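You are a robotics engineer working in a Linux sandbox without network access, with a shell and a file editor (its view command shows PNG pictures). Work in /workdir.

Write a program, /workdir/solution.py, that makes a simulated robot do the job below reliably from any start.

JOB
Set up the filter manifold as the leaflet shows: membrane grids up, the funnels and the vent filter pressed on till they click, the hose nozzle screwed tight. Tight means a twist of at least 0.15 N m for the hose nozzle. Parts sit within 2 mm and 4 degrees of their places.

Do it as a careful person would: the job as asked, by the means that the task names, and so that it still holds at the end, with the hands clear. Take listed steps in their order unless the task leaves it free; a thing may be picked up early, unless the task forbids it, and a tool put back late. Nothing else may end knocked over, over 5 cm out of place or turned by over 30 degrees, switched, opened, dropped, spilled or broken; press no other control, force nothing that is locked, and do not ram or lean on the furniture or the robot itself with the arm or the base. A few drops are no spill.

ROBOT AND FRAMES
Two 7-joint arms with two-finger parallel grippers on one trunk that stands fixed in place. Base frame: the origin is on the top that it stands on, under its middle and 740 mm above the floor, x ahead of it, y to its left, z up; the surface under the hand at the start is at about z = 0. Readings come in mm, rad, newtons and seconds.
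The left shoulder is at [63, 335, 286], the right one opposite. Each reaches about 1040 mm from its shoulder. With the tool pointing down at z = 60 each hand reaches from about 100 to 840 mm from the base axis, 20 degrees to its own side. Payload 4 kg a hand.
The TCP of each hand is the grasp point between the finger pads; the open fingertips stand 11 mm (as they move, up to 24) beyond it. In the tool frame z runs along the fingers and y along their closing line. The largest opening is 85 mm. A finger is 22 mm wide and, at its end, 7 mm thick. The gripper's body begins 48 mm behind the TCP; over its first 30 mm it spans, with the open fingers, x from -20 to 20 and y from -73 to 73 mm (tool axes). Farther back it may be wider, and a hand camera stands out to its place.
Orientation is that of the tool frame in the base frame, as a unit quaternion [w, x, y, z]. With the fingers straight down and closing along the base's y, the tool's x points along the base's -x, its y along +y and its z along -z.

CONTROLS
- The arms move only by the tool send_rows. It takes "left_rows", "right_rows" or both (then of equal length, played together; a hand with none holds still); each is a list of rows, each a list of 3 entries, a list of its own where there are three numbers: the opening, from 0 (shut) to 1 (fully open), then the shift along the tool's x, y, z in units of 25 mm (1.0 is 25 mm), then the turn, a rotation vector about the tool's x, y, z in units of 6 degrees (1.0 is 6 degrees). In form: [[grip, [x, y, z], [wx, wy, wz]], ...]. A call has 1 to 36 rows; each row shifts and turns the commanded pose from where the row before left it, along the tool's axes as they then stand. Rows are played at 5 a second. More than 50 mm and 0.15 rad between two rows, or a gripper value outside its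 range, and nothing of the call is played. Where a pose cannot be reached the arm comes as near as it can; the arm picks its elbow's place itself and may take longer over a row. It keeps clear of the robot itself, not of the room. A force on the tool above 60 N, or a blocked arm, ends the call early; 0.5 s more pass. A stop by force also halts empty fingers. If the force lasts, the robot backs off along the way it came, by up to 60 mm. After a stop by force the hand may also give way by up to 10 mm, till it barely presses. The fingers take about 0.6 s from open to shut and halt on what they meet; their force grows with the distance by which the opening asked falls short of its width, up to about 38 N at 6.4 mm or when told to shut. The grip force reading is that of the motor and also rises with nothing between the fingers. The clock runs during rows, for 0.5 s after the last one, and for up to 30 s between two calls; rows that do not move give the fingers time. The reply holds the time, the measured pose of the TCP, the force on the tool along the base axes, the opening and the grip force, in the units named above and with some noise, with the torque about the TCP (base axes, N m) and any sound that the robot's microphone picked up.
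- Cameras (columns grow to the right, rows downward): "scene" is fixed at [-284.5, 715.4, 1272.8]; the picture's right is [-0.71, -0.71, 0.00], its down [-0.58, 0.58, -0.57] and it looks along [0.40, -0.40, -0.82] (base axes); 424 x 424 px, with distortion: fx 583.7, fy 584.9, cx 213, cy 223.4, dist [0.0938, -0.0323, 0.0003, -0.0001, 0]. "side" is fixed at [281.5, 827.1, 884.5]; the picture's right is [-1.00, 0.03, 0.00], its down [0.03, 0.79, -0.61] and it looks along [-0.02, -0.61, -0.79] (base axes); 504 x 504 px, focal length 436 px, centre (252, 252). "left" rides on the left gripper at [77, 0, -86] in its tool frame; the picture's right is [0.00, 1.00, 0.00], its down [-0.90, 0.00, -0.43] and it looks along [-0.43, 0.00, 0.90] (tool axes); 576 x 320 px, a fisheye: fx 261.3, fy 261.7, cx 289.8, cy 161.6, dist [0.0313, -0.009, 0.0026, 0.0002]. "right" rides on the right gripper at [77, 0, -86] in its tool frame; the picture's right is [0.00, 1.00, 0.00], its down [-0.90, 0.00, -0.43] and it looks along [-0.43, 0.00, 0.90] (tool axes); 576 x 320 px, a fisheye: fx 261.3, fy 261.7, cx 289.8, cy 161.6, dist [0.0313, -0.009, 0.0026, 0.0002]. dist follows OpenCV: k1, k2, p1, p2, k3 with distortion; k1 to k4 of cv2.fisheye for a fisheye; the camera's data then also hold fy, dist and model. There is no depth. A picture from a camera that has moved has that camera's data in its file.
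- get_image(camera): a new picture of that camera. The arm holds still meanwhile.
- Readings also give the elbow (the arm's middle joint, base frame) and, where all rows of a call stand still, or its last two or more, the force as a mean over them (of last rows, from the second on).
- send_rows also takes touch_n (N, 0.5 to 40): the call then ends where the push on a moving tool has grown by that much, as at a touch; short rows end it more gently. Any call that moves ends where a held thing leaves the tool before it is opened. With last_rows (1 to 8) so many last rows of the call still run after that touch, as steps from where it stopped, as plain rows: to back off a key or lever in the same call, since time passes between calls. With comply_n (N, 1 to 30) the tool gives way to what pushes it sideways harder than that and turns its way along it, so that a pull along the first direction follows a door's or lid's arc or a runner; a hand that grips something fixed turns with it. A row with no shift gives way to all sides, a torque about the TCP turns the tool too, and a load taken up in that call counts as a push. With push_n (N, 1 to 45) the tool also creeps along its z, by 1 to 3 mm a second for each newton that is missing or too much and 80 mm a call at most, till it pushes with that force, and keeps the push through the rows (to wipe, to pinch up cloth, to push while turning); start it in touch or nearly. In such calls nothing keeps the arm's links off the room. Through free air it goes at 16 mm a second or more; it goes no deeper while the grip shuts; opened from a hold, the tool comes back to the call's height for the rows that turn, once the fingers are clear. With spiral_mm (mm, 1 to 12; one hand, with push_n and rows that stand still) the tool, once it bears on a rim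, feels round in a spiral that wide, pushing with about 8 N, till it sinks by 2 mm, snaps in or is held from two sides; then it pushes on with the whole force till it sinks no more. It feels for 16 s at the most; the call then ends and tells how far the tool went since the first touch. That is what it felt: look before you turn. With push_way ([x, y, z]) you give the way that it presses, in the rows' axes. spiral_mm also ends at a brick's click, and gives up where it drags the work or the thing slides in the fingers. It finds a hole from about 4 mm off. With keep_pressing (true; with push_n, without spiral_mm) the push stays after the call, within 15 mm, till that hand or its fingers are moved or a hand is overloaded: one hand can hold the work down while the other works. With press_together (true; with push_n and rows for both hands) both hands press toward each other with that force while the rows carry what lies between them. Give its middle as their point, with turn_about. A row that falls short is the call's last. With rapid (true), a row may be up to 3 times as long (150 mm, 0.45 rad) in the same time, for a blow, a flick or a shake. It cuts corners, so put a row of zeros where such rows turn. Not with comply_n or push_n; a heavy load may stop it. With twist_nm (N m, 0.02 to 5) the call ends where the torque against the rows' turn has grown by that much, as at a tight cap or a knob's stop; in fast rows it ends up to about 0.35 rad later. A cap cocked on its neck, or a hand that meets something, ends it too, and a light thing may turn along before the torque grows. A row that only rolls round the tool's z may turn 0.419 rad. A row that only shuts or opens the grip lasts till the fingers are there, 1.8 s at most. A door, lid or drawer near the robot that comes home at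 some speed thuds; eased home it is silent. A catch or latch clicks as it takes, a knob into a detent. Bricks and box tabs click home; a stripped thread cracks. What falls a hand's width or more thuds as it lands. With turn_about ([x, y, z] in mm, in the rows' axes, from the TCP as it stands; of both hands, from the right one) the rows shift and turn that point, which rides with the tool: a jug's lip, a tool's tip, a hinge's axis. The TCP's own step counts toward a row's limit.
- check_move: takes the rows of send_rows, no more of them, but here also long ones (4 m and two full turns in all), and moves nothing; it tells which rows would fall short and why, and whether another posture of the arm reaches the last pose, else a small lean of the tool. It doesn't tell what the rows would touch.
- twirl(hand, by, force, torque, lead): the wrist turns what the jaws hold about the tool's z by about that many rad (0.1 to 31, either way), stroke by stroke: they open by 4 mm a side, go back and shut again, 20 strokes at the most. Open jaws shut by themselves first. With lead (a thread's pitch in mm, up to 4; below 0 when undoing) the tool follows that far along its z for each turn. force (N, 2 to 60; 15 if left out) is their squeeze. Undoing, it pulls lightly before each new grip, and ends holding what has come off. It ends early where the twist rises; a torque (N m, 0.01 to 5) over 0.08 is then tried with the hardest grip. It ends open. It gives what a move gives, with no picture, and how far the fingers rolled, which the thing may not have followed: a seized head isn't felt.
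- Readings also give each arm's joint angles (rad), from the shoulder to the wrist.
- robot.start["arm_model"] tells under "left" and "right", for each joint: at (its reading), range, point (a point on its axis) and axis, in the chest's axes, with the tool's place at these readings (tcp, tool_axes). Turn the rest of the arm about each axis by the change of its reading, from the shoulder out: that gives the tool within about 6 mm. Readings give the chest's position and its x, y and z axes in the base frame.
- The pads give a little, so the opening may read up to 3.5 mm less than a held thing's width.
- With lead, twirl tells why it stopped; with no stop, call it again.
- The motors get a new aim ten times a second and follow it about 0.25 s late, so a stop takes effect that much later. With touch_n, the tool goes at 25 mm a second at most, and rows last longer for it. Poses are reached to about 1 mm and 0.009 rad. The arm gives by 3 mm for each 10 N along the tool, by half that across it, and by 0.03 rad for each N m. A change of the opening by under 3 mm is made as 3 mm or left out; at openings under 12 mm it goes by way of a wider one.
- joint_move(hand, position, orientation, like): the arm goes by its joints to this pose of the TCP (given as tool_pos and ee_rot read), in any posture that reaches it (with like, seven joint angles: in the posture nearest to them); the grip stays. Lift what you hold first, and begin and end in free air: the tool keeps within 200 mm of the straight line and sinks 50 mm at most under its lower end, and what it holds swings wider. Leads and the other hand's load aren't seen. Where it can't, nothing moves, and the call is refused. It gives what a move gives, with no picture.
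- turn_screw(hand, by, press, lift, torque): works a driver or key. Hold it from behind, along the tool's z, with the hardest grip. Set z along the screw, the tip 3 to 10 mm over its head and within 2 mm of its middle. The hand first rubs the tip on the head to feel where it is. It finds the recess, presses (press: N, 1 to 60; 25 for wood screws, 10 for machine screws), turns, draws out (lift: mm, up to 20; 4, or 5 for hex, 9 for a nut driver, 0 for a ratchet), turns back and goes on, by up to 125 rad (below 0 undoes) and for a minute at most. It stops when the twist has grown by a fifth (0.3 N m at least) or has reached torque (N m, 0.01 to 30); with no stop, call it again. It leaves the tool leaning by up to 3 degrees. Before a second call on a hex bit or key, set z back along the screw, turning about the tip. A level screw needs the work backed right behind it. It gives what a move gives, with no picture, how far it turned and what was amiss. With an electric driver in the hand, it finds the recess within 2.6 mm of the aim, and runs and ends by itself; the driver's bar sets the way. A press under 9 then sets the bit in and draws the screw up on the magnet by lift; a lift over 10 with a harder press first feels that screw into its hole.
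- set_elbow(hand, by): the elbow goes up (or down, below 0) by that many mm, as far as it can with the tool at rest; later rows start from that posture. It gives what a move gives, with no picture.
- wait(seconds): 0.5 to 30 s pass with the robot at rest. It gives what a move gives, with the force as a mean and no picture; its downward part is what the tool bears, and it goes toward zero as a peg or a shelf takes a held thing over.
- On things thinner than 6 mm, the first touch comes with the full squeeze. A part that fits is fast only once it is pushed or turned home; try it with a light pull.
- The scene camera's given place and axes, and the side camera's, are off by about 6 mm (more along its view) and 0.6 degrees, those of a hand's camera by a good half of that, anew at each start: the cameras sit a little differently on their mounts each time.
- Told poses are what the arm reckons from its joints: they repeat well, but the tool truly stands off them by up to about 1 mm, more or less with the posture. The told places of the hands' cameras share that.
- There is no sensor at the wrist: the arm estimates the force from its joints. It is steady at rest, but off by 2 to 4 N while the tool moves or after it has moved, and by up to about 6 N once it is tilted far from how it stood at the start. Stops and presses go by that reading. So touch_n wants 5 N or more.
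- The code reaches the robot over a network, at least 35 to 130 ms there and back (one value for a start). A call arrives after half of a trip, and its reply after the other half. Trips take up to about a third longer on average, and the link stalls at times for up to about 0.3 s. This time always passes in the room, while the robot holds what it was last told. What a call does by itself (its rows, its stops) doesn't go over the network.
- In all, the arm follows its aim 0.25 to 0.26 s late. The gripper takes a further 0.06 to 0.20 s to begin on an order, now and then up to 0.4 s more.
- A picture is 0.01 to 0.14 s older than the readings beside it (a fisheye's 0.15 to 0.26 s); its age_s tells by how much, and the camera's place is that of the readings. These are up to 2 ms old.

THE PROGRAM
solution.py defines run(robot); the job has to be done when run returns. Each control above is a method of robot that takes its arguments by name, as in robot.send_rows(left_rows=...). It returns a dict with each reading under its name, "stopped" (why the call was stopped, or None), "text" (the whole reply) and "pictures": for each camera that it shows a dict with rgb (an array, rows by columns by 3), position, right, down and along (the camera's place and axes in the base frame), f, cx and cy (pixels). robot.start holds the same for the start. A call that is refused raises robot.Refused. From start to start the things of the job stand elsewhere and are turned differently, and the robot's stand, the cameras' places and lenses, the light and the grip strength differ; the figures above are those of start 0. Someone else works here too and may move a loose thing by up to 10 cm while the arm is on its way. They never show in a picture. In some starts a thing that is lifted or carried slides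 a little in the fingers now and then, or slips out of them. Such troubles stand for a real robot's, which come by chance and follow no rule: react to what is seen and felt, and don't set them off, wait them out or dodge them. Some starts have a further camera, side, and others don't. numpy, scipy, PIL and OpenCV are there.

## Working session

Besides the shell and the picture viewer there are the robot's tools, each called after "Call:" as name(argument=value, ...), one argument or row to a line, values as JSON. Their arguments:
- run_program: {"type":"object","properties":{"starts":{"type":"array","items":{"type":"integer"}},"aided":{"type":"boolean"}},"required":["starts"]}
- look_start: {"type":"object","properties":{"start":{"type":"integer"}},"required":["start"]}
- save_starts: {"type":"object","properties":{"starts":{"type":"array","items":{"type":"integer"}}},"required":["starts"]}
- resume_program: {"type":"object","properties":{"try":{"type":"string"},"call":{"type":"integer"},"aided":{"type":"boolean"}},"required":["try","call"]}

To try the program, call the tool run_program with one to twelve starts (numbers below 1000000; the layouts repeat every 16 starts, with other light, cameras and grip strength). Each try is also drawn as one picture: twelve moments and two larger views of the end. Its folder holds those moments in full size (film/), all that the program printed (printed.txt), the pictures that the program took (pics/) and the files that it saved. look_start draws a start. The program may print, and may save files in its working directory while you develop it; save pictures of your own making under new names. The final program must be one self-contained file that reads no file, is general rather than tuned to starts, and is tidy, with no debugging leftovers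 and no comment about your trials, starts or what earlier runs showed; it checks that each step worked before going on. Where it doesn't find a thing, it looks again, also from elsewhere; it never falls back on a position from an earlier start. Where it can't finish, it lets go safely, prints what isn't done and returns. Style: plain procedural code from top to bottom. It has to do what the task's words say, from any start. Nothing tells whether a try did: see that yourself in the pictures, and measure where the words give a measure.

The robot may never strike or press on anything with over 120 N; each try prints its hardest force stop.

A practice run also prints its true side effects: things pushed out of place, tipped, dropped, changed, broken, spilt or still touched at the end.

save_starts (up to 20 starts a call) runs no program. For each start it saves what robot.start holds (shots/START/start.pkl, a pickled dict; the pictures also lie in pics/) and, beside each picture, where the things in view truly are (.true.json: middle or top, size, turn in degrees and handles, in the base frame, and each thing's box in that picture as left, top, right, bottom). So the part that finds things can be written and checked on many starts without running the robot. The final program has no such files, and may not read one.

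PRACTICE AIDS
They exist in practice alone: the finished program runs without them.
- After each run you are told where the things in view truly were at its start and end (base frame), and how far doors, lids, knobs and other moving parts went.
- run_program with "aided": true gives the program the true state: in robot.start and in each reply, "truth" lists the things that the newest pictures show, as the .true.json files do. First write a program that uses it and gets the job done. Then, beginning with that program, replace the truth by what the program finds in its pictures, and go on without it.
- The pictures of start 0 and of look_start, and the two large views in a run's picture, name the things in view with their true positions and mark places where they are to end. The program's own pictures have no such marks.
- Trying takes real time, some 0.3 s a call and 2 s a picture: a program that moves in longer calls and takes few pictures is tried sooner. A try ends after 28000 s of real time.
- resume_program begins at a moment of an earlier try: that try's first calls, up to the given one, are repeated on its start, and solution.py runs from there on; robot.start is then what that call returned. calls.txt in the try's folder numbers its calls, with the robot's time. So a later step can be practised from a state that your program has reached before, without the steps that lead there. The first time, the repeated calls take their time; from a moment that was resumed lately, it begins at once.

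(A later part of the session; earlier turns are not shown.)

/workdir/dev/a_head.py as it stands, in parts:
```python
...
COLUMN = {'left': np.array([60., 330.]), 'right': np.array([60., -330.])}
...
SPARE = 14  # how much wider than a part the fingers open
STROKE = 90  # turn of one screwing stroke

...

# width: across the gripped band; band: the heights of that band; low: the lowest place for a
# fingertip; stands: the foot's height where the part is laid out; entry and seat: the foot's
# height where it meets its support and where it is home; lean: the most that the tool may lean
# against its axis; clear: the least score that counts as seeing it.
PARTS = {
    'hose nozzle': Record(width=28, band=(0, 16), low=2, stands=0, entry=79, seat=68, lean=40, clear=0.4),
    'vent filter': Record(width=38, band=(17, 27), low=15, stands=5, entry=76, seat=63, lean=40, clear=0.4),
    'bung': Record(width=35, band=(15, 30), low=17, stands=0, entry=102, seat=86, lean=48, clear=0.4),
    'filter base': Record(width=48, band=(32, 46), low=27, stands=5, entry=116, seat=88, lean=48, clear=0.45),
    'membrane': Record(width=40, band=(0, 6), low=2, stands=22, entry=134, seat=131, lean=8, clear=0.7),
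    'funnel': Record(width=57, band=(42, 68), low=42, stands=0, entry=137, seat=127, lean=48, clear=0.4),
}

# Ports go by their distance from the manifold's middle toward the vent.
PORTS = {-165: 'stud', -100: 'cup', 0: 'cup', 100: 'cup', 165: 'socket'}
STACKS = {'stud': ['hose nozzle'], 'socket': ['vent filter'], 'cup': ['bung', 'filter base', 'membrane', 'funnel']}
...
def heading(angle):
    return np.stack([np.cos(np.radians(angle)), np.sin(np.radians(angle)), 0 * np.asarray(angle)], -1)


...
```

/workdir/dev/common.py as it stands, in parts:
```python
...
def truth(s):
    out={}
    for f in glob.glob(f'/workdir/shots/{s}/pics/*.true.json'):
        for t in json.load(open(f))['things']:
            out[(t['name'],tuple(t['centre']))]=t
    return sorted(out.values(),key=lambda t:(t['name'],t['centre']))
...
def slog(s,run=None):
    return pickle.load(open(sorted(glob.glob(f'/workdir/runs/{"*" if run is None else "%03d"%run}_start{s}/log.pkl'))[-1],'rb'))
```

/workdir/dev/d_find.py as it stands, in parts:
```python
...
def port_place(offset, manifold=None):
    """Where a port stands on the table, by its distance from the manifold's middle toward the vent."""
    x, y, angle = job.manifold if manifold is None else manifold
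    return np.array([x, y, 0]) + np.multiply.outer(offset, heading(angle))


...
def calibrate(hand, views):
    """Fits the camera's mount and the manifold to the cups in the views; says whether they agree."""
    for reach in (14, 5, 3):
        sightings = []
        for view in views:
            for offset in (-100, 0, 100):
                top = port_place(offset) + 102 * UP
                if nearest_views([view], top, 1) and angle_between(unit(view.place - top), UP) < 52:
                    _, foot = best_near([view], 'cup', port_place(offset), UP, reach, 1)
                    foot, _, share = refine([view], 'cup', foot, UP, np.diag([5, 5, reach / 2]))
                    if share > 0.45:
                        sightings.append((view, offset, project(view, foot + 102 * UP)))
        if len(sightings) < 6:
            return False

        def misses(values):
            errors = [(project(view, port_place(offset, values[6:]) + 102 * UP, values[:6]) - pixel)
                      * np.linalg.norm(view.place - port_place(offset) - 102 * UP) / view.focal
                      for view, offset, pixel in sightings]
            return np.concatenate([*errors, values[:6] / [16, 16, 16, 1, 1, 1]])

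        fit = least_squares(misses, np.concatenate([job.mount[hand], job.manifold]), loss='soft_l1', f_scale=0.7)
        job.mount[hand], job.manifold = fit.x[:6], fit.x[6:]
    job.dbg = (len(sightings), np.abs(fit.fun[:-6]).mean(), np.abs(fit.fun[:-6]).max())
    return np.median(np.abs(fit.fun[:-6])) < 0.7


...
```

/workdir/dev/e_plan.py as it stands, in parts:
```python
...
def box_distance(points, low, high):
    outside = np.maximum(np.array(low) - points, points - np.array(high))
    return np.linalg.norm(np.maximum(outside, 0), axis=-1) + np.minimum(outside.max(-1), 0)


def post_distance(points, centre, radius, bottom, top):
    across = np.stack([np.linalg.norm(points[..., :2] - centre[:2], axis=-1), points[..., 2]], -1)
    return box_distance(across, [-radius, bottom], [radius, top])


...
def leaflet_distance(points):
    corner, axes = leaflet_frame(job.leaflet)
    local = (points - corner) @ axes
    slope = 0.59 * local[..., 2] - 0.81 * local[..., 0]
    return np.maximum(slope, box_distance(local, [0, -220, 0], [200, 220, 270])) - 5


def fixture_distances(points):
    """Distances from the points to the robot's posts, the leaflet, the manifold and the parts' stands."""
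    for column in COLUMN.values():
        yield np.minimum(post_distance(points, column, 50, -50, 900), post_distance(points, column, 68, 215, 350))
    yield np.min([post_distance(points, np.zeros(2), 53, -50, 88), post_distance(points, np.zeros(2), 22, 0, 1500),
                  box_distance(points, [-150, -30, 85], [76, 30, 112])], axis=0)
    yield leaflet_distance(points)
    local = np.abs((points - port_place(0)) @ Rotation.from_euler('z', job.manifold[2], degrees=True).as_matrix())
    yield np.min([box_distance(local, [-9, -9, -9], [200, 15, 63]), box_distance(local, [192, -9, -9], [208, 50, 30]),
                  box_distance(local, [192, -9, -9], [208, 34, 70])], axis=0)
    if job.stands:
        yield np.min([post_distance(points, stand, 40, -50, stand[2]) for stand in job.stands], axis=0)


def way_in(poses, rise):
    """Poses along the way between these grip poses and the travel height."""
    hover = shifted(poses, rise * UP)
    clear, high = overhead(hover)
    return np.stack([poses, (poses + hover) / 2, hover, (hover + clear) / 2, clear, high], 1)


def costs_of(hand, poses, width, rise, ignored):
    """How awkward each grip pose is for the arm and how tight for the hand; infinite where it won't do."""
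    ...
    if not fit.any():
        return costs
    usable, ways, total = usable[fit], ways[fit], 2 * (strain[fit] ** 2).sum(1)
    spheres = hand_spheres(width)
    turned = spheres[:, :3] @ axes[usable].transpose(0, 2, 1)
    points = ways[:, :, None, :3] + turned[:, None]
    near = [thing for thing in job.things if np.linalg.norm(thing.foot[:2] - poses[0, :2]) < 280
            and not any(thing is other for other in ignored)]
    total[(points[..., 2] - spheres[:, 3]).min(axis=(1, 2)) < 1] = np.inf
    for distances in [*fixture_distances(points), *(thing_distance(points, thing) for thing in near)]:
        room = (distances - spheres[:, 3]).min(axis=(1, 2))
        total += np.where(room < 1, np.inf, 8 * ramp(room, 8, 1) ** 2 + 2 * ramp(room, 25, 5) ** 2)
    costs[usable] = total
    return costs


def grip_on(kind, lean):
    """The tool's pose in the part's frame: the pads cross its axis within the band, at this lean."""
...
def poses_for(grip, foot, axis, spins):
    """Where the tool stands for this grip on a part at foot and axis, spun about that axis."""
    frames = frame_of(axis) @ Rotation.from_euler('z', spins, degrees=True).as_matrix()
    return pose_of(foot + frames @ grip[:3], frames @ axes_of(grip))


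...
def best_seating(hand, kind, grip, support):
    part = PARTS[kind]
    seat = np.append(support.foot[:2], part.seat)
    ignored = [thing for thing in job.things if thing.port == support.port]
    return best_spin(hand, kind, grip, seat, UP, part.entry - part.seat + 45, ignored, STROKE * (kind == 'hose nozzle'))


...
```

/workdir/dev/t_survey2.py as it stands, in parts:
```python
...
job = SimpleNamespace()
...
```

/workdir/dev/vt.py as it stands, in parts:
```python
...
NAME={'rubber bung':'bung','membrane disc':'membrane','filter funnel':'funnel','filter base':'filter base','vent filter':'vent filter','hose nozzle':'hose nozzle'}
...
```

```bash
cd /workdir/dev; python3 -c "
from common import *
for t in truth(9): print({k:v for k,v in t.items() if k not in ('box',)})
"; cat lay.py; cat ../runs/007_start8/solution.py | tail -70
```

```text
{'name': 'filter base', 'centre': [290.0, 154.0, 28.0], 'size': [48.0, 48.0, 46.0], 'yaw': -101.0, 'tilt': 0, 'foot_top_z': [5.0, 51.0]}
{'name': 'filter base', 'centre': [302.0, 218.0, 28.0], 'size': [48.0, 48.0, 46.0], 'yaw': -101.0, 'tilt': 0, 'foot_top_z': [5.0, 51.0]}
{'name': 'filter base', 'centre': [315.0, 282.0, 28.0], 'size': [48.0, 48.0, 46.0], 'yaw': -101.0, 'tilt': 0, 'foot_top_z': [5.0, 51.0]}
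{'name': 'filter funnel', 'centre': [74.0, -424.0, 34.0], 'size': [57.0, 57.0, 68.0], 'yaw': -85.0, 'tilt': 0, 'foot_top_z': [0.0, 68.0]}
{'name': 'filter funnel', 'centre': [129.0, -624.0, 34.0], 'size': [57.0, 57.0, 68.0], 'yaw': -107.0, 'tilt': 0, 'foot_top_z': [0.0, 68.0]}
{'name': 'filter funnel', 'centre': [160.0, -476.0, 34.0], 'size': [57.0, 57.0, 68.0], 'yaw': -96.0, 'tilt': 0, 'foot_top_z': [0.0, 68.0]}
{'name': 'hose nozzle', 'centre': [306.0, -310.0, 21.0], 'size': [28.0, 28.0, 42.0], 'yaw': -75.0, 'tilt': 0, 'foot_top_z': [0.0, 42.0]}
{'name': 'membrane carton', 'centre': [605.0, -570.0, 35.0], 'size': [150.0, 80.0, 70.0], 'yaw': -94.0, 'tilt': 0, 'foot_top_z': [0.0, 70.0]}
{'name': 'membrane disc', 'centre': [266.0, -573.0, 25.0], 'size': [40.0, 40.0, 6.0], 'yaw': -99.0, 'tilt': 0, 'foot_top_z': [22.0, 28.0]}
{'name': 'membrane disc', 'centre': [277.0, -509.0, 25.0], 'size': [40.0, 40.0, 6.0], 'yaw': -99.0, 'tilt': 0, 'foot_top_z': [22.0, 28.0]}
{'name': 'membrane disc', 'centre': [288.0, -445.0, 25.0], 'size': [40.0, 40.0, 6.0], 'yaw': -99.0, 'tilt': 0, 'foot_top_z': [22.0, 28.0]}
{'name': 'rubber bung', 'centre': [74.0, 180.0, 15.0], 'size': [35.0, 33.0, 30.0], 'yaw': -126.0, 'tilt': 0, 'foot_top_z': [0.0, 30.0]}
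{'name': 'rubber bung', 'centre': [83.0, 41.0, 15.0], 'size': [35.0, 33.0, 30.0], 'yaw': -101.0, 'tilt': 0, 'foot_top_z': [0.0, 30.0]}
{'name': 'rubber bung', 'centre': [174.0, 163.0, 15.0], 'size': [35.0, 33.0, 30.0], 'yaw': -74.0, 'tilt': 0, 'foot_top_z': [0.0, 30.0]}
{'name': 'steel manifold', 'centre': [191.0, -135.0, 51.0], 'size': [416.0, 100.0, 102.0], 'yaw': -96.0, 'tilt': 0, 'foot_top_z': [0.0, 102.0]}
{'name': 'vent filter', 'centre': [202.0, 325.0, 28.0], 'size': [38.0, 38.0, 45.0], 'yaw': -67.0, 'tilt': 0, 'foot_top_z': [5.0, 50.0]}
from common import *
import sys
W=620;H=420
ims=[]
for s in range(16):
    im=np.full((H,W,3),255,np.uint8)
    def px(p): return (int(W/2-p[1]*0.38),int(H-60-p[0]*0.42))
    for b in ((60,330),(60,-330)): cv2.circle(im,px(b),int(46*.4),(0,0,0),2)
    cv2.circle(im,px((0,0)),int(55*.4),(0,0,0),2)
    for t in truth(s):
        c=np.array(t['centre'][:2]); a=np.radians(t['yaw']); u=np.array([np.cos(a),np.sin(a)]); v=np.array([-u[1],u[0]])
        col={'rubber bung':(200,0,0),'filter base':(0,0,200),'membrane disc':(0,150,0),'filter funnel':(0,150,200),'vent filter':(200,170,0),'hose nozzle':(200,100,0)}.get(t['name'])
        if col: cv2.circle(im,px(c),int(t['size'][0]/2*.4),col,-1)
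        else:
            pts=[px(c+u*i*t['size'][0]/2+v*j*t['size'][1]/2) for i,j in((1,1),(1,-1),(-1,-1),(-1,1))]
            cv2.polylines(im,[np.array(pts)],True,(90,90,90),1)
    cv2.putText(im,str(s),(5,20),0,.7,(0,0,0)); cv2.rectangle(im,(0,0),(W-1,H-1),(0,0,0))
    ims.append(im)
save('lay.png',cv2.resize(np.vstack([np.hstack(ims[i:i+4]) for i in range(0,16,4)]),None,fx=.75,fy=.75,interpolation=cv2.INTER_AREA))
print({t['name'] for s in range(16) for t in truth(s)})
def move(h,p,R,step=40,n=1,quiet=False,**k):
    p0,R0=pose(h); p=np.array(p,float)
    r=send(h,to_rows(p0,R0,path(h,p0,R0,p,R,step),S['grip'][h])+still(h,n),**k)
    if not quiet: show(h,'move',p,R)
    return r
def grip(h,w):
    S['grip'][h]=w/85; send(h,still(h,1)); show(h,'grip')
def snap(h,name,cam=None):
    r=S['robot'].get_image(camera=cam or h)
    p=r['pictures'][cam or h]
    pickle.dump((p,{k:v for k,v in r.items() if k!='pictures'},{k:v for k,v in S['r'].items() if k!='pictures'}),open(name+'.pkl','wb'))
    return r
def cam_at(target,dist,psi,beta=0):
    R=ori(psi,beta)
    a=R@np.array([-0.4318,0,0.902])
    return np.array(target)-a*dist-R@np.array([77,0,-86.]),R
def fine(h,p,R,tol=0.3):
    p=np.array(p,float)
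    move(h,p,R,quiet=True,step=20)
    for i in range(6):
        p0,R0=pose(h); e=p-p0; w=Rot.from_matrix(R0.T@R).as_rotvec()
        if np.linalg.norm(e[:2])<tol and np.degrees(np.linalg.norm(w))<.5: break
        send(h,[[S['grip'][h],(R0.T@e*.6/25).tolist(),(np.degrees(w)*.5/6).tolist()]])
    show(h,f'fine{i}',p,R)
def down(h,d,step=1.0,tag='down',**k):
    p,R=pose(h); n=int(np.ceil(abs(d)/step))
    send(h,[[S['grip'][h],(R.T@np.array([0,0,-d/n])/25).tolist(),[0,0,0]]]*n,**k); show(h,tag)
def up(h,z,step=20):
    p,R=pose(h); move(h,[p[0],p[1],z],R,step=step,quiet=True)
def tr(*names):
    r=S['robot'].get_image(camera='side')
    for t in r['truth']:
        if any(n in t['name'] for n in names): print('   ',t['name'],t['centre'],t['yaw'],t['tilt'],t['foot_top_z'],{k:v for k,v in t.items() if k not in ('name','centre','size','yaw','tilt','foot_top_z','box')})
def pick(h,xy,z,psi,w,name,wg=0):
    R=ori(psi); up(h,max(pose(h)[0][2],230)); move(h,[*xy,230],R,quiet=True)
    S['grip'][h]=w/85; move(h,[*xy,z+60],R,n=2,quiet=True); snap(h,name+'_pre')
    fine(h,[*xy,z],R); grip(h,wg); snap(h,name+'_grip'); down(h,-40,5,'lift'); up(h,230); snap(h,name+'_held')

def tip(w): return np.sqrt(57.15**2-(w/2-4.9)**2)-32
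def offs(R,w,low,mid):
    # TCP relative to the part's origin
    s=R[2,0]; c=-R[2,2]
    z=low+tip(w)*c+11*abs(s); d=(z-mid)/c
    return np.array([0,0,mid])-R[:,2]*d
def cycle(h,name,src,dst,psi0,psi1,beta,w,low,mid,start,depth,fmax,step=1.0,wg=0):
    R=ori(psi0,beta); p=np.array(src)+offs(R,w,low,mid)
    up(h,max(pose(h)[0][2],260)); move(h,[p[0],p[1],260],R,quiet=True)
    S['grip'][h]=min(85,w+16)/85; move(h,p+[0,0,60],R,n=2,quiet=True); snap(h,name+'_pre')
    fine(h,p,R); grip(h,wg); snap(h,name+'_grip'); down(h,-40,5,'lift'); up(h,260); snap(h,name+'_held')
    R=ori(psi1,beta); o=offs(R,w,low,mid); p=np.array(dst)+o
    move(h,[p[0],p[1],max(260,p[2]+60)],R,quiet=True); move(h,p+[0,0,start+45],R,n=2,quiet=True); snap(h,name+'_hover'); fine(h,p+[0,0,start],R); snap(h,name+'_near')
    f0=np.array(S['r'][h+'_force'])
    for i in range(int(depth/step)):
        P,Q=pose(h); r=send(h,[[S['grip'][h],(Q.T@np.array([0,0,-step])/25).tolist(),[0,0,0]]]+still(h,1))
        extra=[l for l in r['text'].split('\n') if not l.startswith(('left','right','chest','time_s'))]
        f=np.array(r[h+'_force'])-f0
        print('     ',np.round(pose(h)[0]-o-[dst[0],dst[1],0],1),np.round(f,1),r[h+'_grip_width'],extra or '')
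        if f[2]>fmax or r['stopped']: break
    snap(h,name+'_in'); down(h,-f[2]*.3,1,'relax'); grip(h,w+10); down(h,-50,5,'off'); snap(h,name+'_after')
def run(robot):
    init(robot)
    h='left'; S['grip']['right']=.5
    cycle(h,'vf',[247.3,575.9,5],[227.8,274.5,63],50,-20,-10,38,15,22,26,45,38,1.5); tr('vent f','manifold')
    C=[236.8,108.9]
    cycle(h,'bung',[362,478,0],[*C,87],20,0,0,35,17,23,18,33,25,1.5); tr('bung')
    cycle(h,'base',[361.8,248.4,5],[*C,85],160,0,0,48,29,39,36,54,25,2); tr('base')
    up(h,300); move(h,[300,450,300],ori(30))
    h='right'
    cycle(h,'mem',[422.9,-143.7,22],[*C,128],20,60,0,40,2,4,12,22,6); tr('memb')
    cycle(h,'fun',[276,-248.4,0],[*C,120],60,60,0,57,42,55,20,45,40,1.5); tr('funnel','memb','base','bung')
```

```bash
cd /workdir/dev; python3 lay.py
```

```text
{'vent filter', 'filter base', 'leaflet', 'steel manifold', 'drying block', 'filter funnel', 'hose nozzle', 'membrane carton', 'membrane rest', 'rubber bung', 'membrane disc'}
```

View /workdir/v/lay.png

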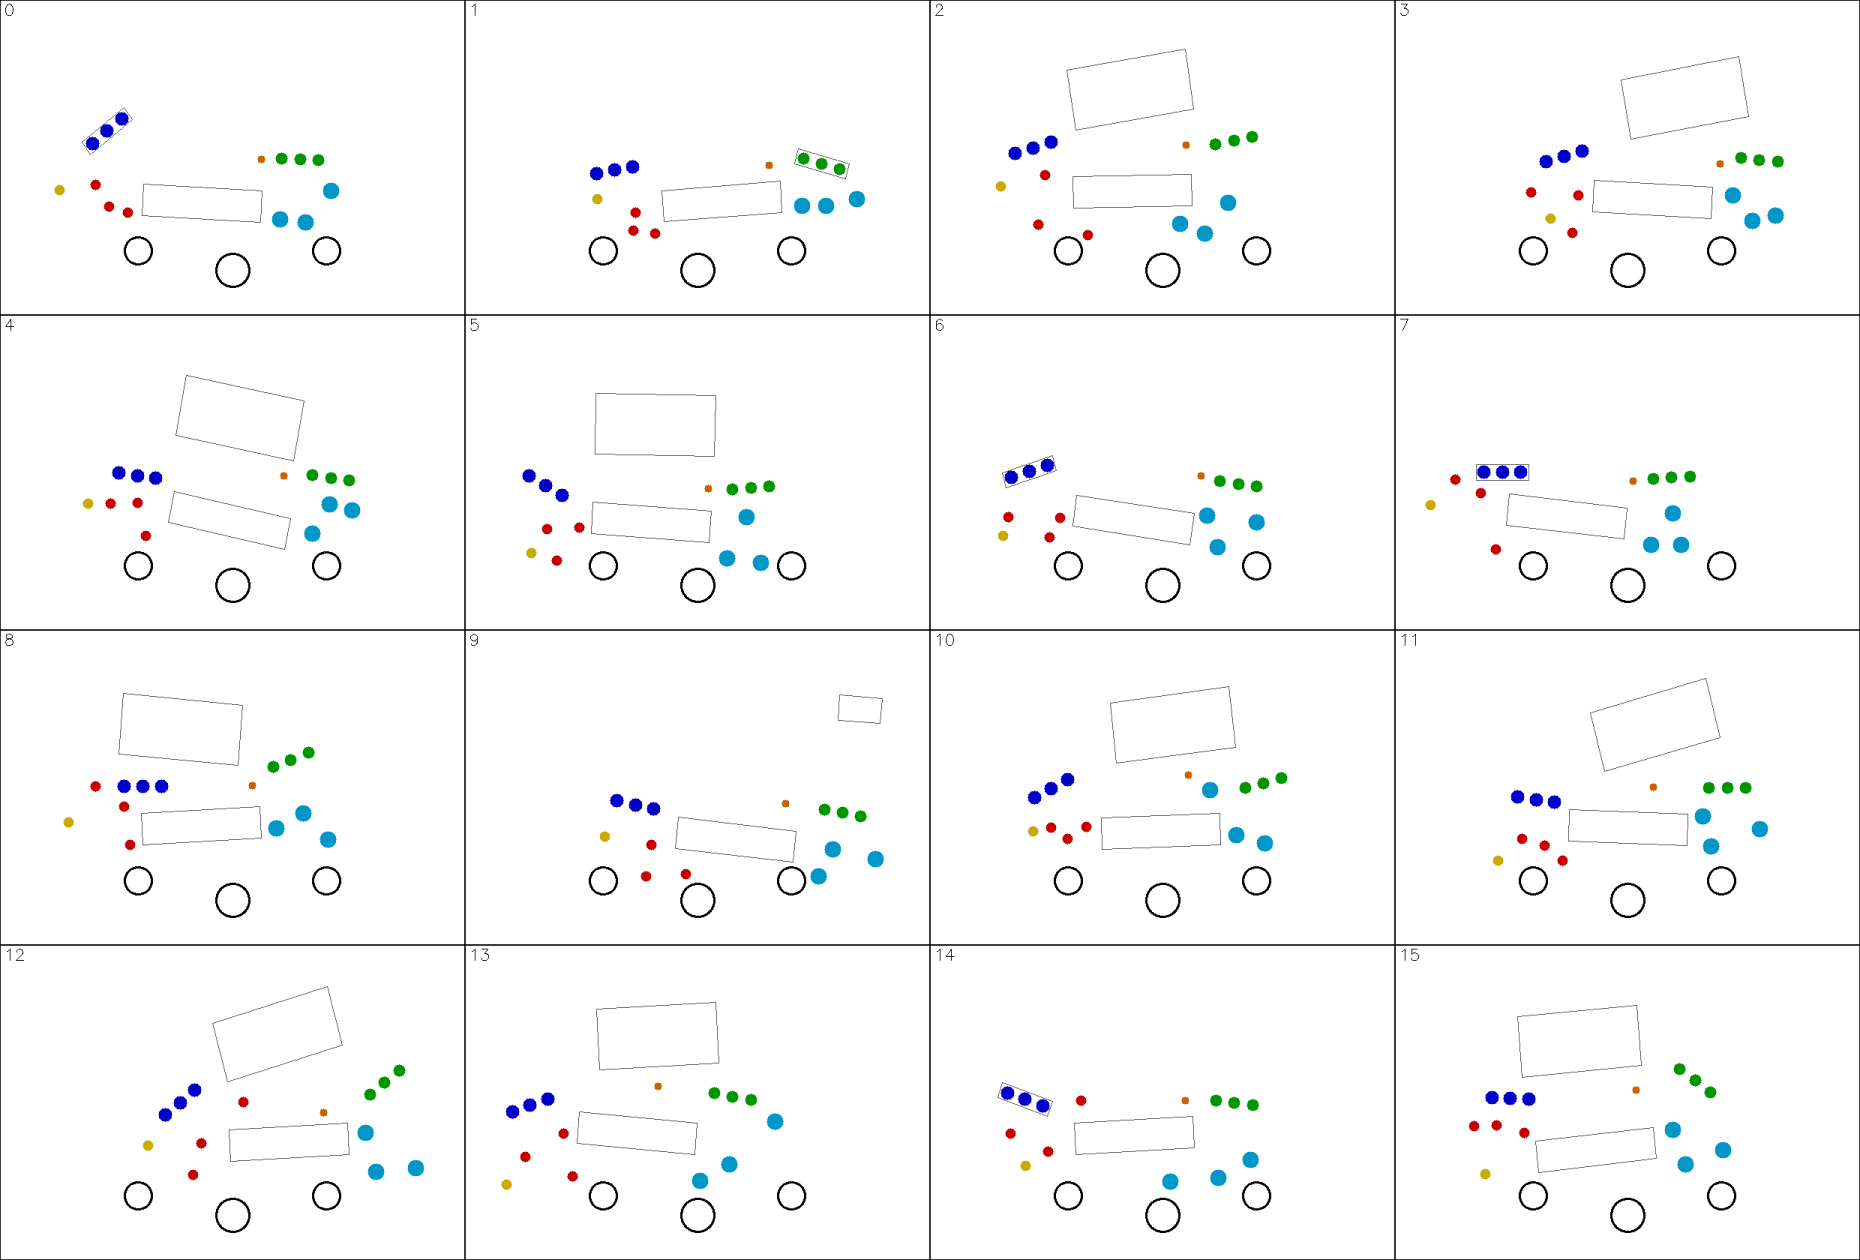

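```bash
cd /workdir/dev; cat > t10.py <<'E'
from vt import *
STAND={'filter base':26,'membrane':22,'vent filter':18}
def setup(s):
    T=truth(s); m=[t for t in T if 'manif' in t['name']][0]; job.manifold=np.array([*m['centre'][:2],m['yaw']+180])
    V=[l[2]['truth'] for l in slog(s+16,9 if s<8 else 10) if l[0]=='get_image']; lt=[t for v in V for t in v if t['name']=='leaflet'][0]
    job.leaflet=np.array([*(np.array(lt['centre'])-96.5*heading(lt['yaw']+90))[:2],lt['yaw']+90])
    job.things=[Record(kind=NAME[t['name']],foot=np.array([*t['centre'][:2],PARTS[NAME[t['name']]].stands]),axis=UP,port=None) for t in T if t['name'] in NAME]
    job.stands=[np.array([*t.foot[:2],STAND[t.kind]]) for t in job.things if t.kind in STAND]; job.refused=[]
    job.things+=[Record(kind=k,foot=port_place(o),axis=UP,port=o) for o,k in PORTS.items()]
if __name__=='__main__':
  for s in (9,12):
    setup(s); sup=[t for t in job.things if t.port==-165][0]; print(sup.foot)
    for hand in HANDS:
      for lean in (0,-8,8,-16,16,-24,24,-32,32):
        g=grip_on('hose nozzle',lean); spins=np.arange(0,360,15)
        c=costs_of(hand,poses_for(g,np.append(sup.foot[:2],68),UP,spins),28,56,[sup])
        print(hand[0],lean,' '.join('  .' if np.isinf(x) else '%3d'%x for x in c))
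E
python3 t10.py
```

```text
[ 173.75 -299.1     0.  ]
l 0   .   .   .   .   .   .   .   .   .   .   .   .   .   .   .   .   .   .   .   .   .   .   .   .
l -8   .  18  11  10   6   .   .   .   .   .   .   .   .   .   .   .   .   .   .   .   .   .   .   .
l 8   .   .   .   .   .   .   .   .   .   .   .   .   .   .   .   .   .   .   .   .   .   .   .   .
l -16   .  16  12   5   4   .   .   .   .   .   .   .   .   .   .   .   .   .   .   .   .   .   .   .
l 16   .   .   .   .   .   .   .   .   .   .   .   .   .   .   .   .   .   .   .   .   .   .   .   .
l -24   .   .   .   7   4   .   .   .   .   .   .   .   .   .   .   .   .   .   .   .   .   .   .   .
l 24   .   .   .   .   .   .   .   .   .   .   .   .   .   .   .   9   3   2   7   .   .   .   .   .
l -32   .   .   .   .   5   .   .   .   .   .   .   .   .   .   .   .   .   .   .   .   .   .   .   .
l 32   .   .   .   .   .   .   .   .   .   .   .   .   .   .   .   .   4   2   2   .   .   .   .   .
r 0   .   .   .   .   .   .   .   .   .   .   .   .   .   .   .   .   .   .   .   .   .   .   .   .
r -8   .   .   .   .   .   .   .   .   .   .   .   .   .   .   .   .   .   .   .   .   .   .   .   .
r 8   .   .   .   .   .   .   .   .   .   .   .   .   .   .   .   .   .   .   .   .   .   .   .   .
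r -16   .   .   .   .   .   .   .   .   .   .   .   .   .   .   .   .   .   .   .   .   .   .   .   .
r 16   .   .   .   .   .   .   .   .   .   .   .   .   .   .   .   .   .   .   .   .   .   .   .   .
r -24   .   .   .   7   .   .   .   .   .   .   .   .   .   .   .   .   .   .   .   .   .   .   .   .
r 24   .   .   .   .   .   .   .   .   .   .   .   .   .   .   .   .   .   .   .   .   .   .   .   .
r -32   .   .   .   .   4   3   .   .   .   .   .   .   .   .   .   .   .   .   .   .   .   .   .   .
r 32   .   .   .   .   .   .   .   .   .   .   .   .   .   .   .   .   .   .   .   .   .   .   .   .
[ 239.64 -363.77    0.  ]
l 0   .   .   .   .   .   .   .   .   .   .   .   .   .   .   .   .   .   .   .   .   .   .   .   .
l -8   .   .   .   .   .   .   .   .   .   .   .   .   .   .   .   .   .   .   .   .   .   .   .   .
l 8   .   .   .   .   .   .   .   .   .   .   .   .   .   .   .   .   .   .   .   .   .   .   .   .
l -16   .   .   .   .   6   6   .   .   .   .   .   .   .   .   .   .   .   .   .   .   .   .   .   .
l 16   .   .   .   .   .   .   .   .   .   .   .   .   .   .   .   .   4   2   2   2   3   8   .   .
l -24   .   .   .  14   5   5   .   .   .   .   .   .   .   .   .   .   .   .   .   .   .   .   .   .
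l 24   .   .   .   .   .   .   .   .   .   .   .   .   .   .   .  13   4   2   1   1   4   .   .   .
l -32   .   .   .   .   .   5   .   .   .   .   .   .   .   .   .   .   .   .   .   .   .   .   .   .
l 32   .   .   .   .   .   .   .   .   .   .   .   .   .   .   .   .   .   2   1   2  11   .   .   .
r 0   .   .   .   .   .   .   .   .   .   .   .   .   .   .   .   .   .   .   .   .   .   .   .   .
r -8   .   .   .   .   .   .   .   .   .   .   .   .   .   .   .   .   .   .   .   .   .   .   .   .
r 8   .   .   .   .   .   .   .   .   .   .   .   .   .   .   .   .   .   .   .   .   .   .   .   .
r -16   .  16  13   7   .   .   .   .   .   .   .   .   .   .   .   .   .   .   .   3   2   9   .   .
r 16   .   .   .   .   .   .   .   6   .   .   .   .   .   .   .   .   .   .   .   .   .   .   .   .
r -24   .  17   .  11   4   .   .   .   .   .   .   .   .   .   .   .   .   .   3   2   1   7   .   .
r 24   .   .   .   .   .   .   .   .   .   .   .   .   .   .   .   .   .   .   .   .   .   .   .   .
r -32   .   .   .   .   .   3   .   .   .   .   .   .   .   .   .   .   .   .   2   1   1   5   .   .
r 32   .   .   .   .   .   .   .   .   .   .   .   .   .   .   .   .   .   .   .   .   .   .   .   .
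```

```bash
cd /workdir/dev; python3 - <<'E'
import re
def sub(f,a,b):
    s=open(f).read(); assert s.count(a)==1,(f,a,s.count(a)); open(f,'w').write(s.replace(a,b))
sub('a_head.py',"STROKE = 90  # turn of one screwing stroke","STROKE = 45  # turn of one screwing stroke\nTWIST = 0.25  # N m to which the hose nozzle is tightened")
s=open('a_head.py').read()
i=s.index('# width: across'); j=s.index('# Ports go by')
s=s[:i]+'''# width: across the gripped band; band: the heights of that band; low: the lowest place for a
# fingertip; stands: the foot's height where the part is laid out; entry, bears and seat: the foot's
# height where it passes its support's rim, where it comes to bear and where it is home; lean: the
# most that the tool may lean against its axis; clear: the least score that counts as seeing it.
PARTS = {
    'hose nozzle': Record(width=28, band=(0, 16), low=2, stands=0, entry=79, bears=73, seat=68, lean=48, clear=0.4),
    'vent filter': Record(width=38, band=(17, 27), low=15, stands=5, entry=76, bears=64, seat=63, lean=48, clear=0.4),
    'bung': Record(width=35, band=(15, 30), low=17, stands=0, entry=102, bears=86, seat=86, lean=48, clear=0.4),
    'filter base': Record(width=48, band=(32, 46), low=27, stands=5, entry=116, bears=88, seat=88, lean=48, clear=0.5),
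    'membrane': Record(width=40, band=(0, 6), low=2, stands=22, entry=134, bears=131, seat=131, lean=8, clear=0.7),
    'funnel': Record(width=57, band=(42, 68), low=42, stands=0, entry=137, bears=128.5, seat=127, lean=48, clear=0.33),
}
STAND_TOPS = {'vent filter': 18, 'filter base': 26, 'membrane': 22}

'''+s[j:]
open('a_head.py','w').write(s)
sub('d_find.py',"    job.dbg = (len(sightings), np.abs(fit.fun[:-6]).mean(), np.abs(fit.fun[:-6]).max())\n","")
s=open('e_plan.py').read()
i=s.index('def fixture_distances'); j=s.index('def way_in')
s=s[:i]+'''def fixture_distances(points):
    """Distances from the points to the arms' columns, the camera mast and the leaflet."""
    for column in COLUMN.values():
        yield np.minimum(post_distance(points, column, 50, -50, 900), post_distance(points, column, 68, 215, 350))
    yield np.min([post_distance(points, np.zeros(2), 53, -50, 88), post_distance(points, np.zeros(2), 22, 0, 1500),
                  box_distance(points, [-150, -30, 85], [76, 30, 112])], axis=0)
    yield leaflet_distance(points)


def bench_distance(points):
    """Distances from the points to the manifold's body and the parts' stands."""
    local = np.abs((points - port_place(0)) @ Rotation.from_euler('z', job.manifold[2], degrees=True).as_matrix())
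    return np.min([box_distance(local, [-9, -9, -9], [200, 15, 63]), box_distance(local, [192, -9, -9], [208, 50, 30]),
                   box_distance(local, [192, -9, -9], [208, 34, 70]),
                   *(post_distance(points, stand, 40, -50, stand[2]) for stand in job.stands)], axis=0)


'''+s[j:]
s=s.replace("    total[(points[..., 2] - spheres[:, 3]).min(axis=(1, 2)) < 1] = np.inf\n","    total[(np.minimum(points[..., 2], bench_distance(points)) - spheres[:, 3]).min(axis=(1, 2)) < 1] = np.inf\n")
s=s.replace("""    seat = np.append(support.foot[:2], part.seat)
""","""    seat = np.append(support.foot[:2], part.bears)
""").replace("part.entry - part.seat + 45","part.entry - part.bears + 45")
open('e_plan.py','w').write(s)
E
export OMP_NUM_THREADS=1 OPENBLAS_NUM_THREADS=1; (python3 t9.py 0 1 2 3 4 5 6 7 > /tmp/a &  python3 t9.py 8 9 10 11 12 13 14 15 > /tmp/b; wait); cat /tmp/a /tmp/b
```

```text
0 hos:r0/0 ven:l-16/2 bun:l-4/1 bun:l-16/2 bun:l-32/4 fil:l0/0 fil:l0/0 fil:l-8/1 mem:r0/0 mem:r0/0 mem:r0/0 fun:l0/0 fun:r-16/2 fun:l-16/2 3
1 hos:l8/2 ven:l-24/2 bun:r-8/1 bun:r0/0 bun:r-8/2 fil:l0/0 fil:l-4/1 fil:l-8/1 mem:r0/0 mem:r0/0 mem:r0/0 fun:r0/0 fun:r-16/2 fun:l24/3 5
2 hos:r0/0 ven:l-16/2 bun:l-8/1 bun:l-24/3 bun:r-32/5 fil:l0/0 fil:l0/0 fil:l0/1 mem:r0/0 mem:r0/0 mem:r0/0 fun:l0/0 fun:l0/0 fun:l0/1 3
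3 hos:l16/2 ven:r-16/3 bun:r-8/1 bun:r0/0 bun:l-16/2 fil:l0/0 fil:l0/0 fil:l0/0 mem:r0/0 mem:r0/0 mem:r0/0 fun:r-8/1 fun:r-16/2 fun:r-24/3 4
4 hos:l0/1 ven:l-4/1 bun:l-16/2 bun:l-16/2 bun:r-24/3 fil:l0/0 fil:l0/0 fil:l0/0 mem:r0/0 mem:r0/1 mem:r0/0 fun:l16/2 fun:r-16/2 fun:l-16/3 4
5 hos:l0/0 ven:l-24/3 bun:l-8/1 bun:l-24/2 bun:l-24/3 fil:l0/0 fil:l-4/1 fil:l-16/2 mem:r0/0 mem:r0/0 mem:r0/2 fun:l0/0 fun:l0/0 fun:l-16/3 3
6 hos:r0/0 ven:l-16/2 bun:l-4/1 bun:l-24/3 bun:l-32/4 fil:l0/0 fil:l0/0 fil:l-8/1 mem:r0/0 mem:r0/1 mem:r-4/1 fun:l0/0 fun:l0/0 fun:l16/3 3
7 hos:l0/0 ven:l-16/2 bun:l0/0 bun:l-8/1 bun:l-24/3 fil:l0/0 fil:l-8/1 fil:l-16/2 mem:r0/0 mem:r0/0 mem:r8/2 fun:l0/0 fun:l0/0 fun:l0/1 2
8 hos:r0/0 ven:l-16/2 bun:l0/0 bun:l-8/1 bun:l-32/4 fil:l0/0 fil:l0/0 fil:l-8/1 mem:r0/0 mem:r0/0 mem:r0/0 fun:l0/0 fun:r-8/1 fun:l24/4 3
9 hos:r-32/5 ven:r16/2 bun:r-16/2 bun:r0/1 bun:r-16/3 fil:l0/1 fil:l0/1 fil:l-4/1 mem:r-8/2 mem:r0/0 mem:r-4/1 fun:r-8/1 fun:r-16/2 fun:r-32/5 6
10 hos:l0/0 ven:l-16/2 bun:r8/1 bun:l-24/2 bun:r24/2 fil:l0/0 fil:l0/0 fil:l0/0 mem:r0/0 mem:r0/0 mem:r0/0 fun:r0/0 fun:l8/1 fun:r-32/4 4
11 hos:l0/0 ven:l-24/3 bun:r-8/2 bun:r-16/3 bun:r24/3 fil:l0/0 fil:l0/1 fil:l-4/1 mem:r0/0 mem:r0/0 mem:r0/0 fun:l8/1 fun:r-16/2 fun:l-16/3 5
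12 hos:r-16/2 ven:r8/2 bun:r-16/2 bun:l0/0 bun:r0/0 fil:l16/2 fil:l0/0 fil:l0/0 mem:r-8/1 mem:r0/0 mem:r0/0 fun:r0/0 fun:r-8/1 fun:r-16/2 4
13 hos:l0/0 ven:l-8/1 bun:l0/0 bun:l-8/1 bun:l-32/4 fil:l0/0 fil:l0/0 fil:l-8/1 mem:r0/0 mem:l0/0 mem:l0/1 fun:l0/0 fun:l0/0 fun:l8/2 2
14 hos:r0/0 ven:l-16/2 bun:l0/0 bun:l0/0 bun:l-24/2 fil:l0/0 fil:l0/0 fil:l0/0 mem:r0/0 mem:r0/0 mem:r0/0 fun:l0/1 fun:l0/1 fun:l-16/3 2
15 hos:r0/0 ven:l-24/3 bun:l0/0 bun:l-4/1 bun:l-16/2 fil:l0/0 fil:l0/0 fil:l-8/1 mem:r0/0 mem:r0/0 mem:r0/0 fun:l0/0 fun:l0/0 fun:l16/3 2
```

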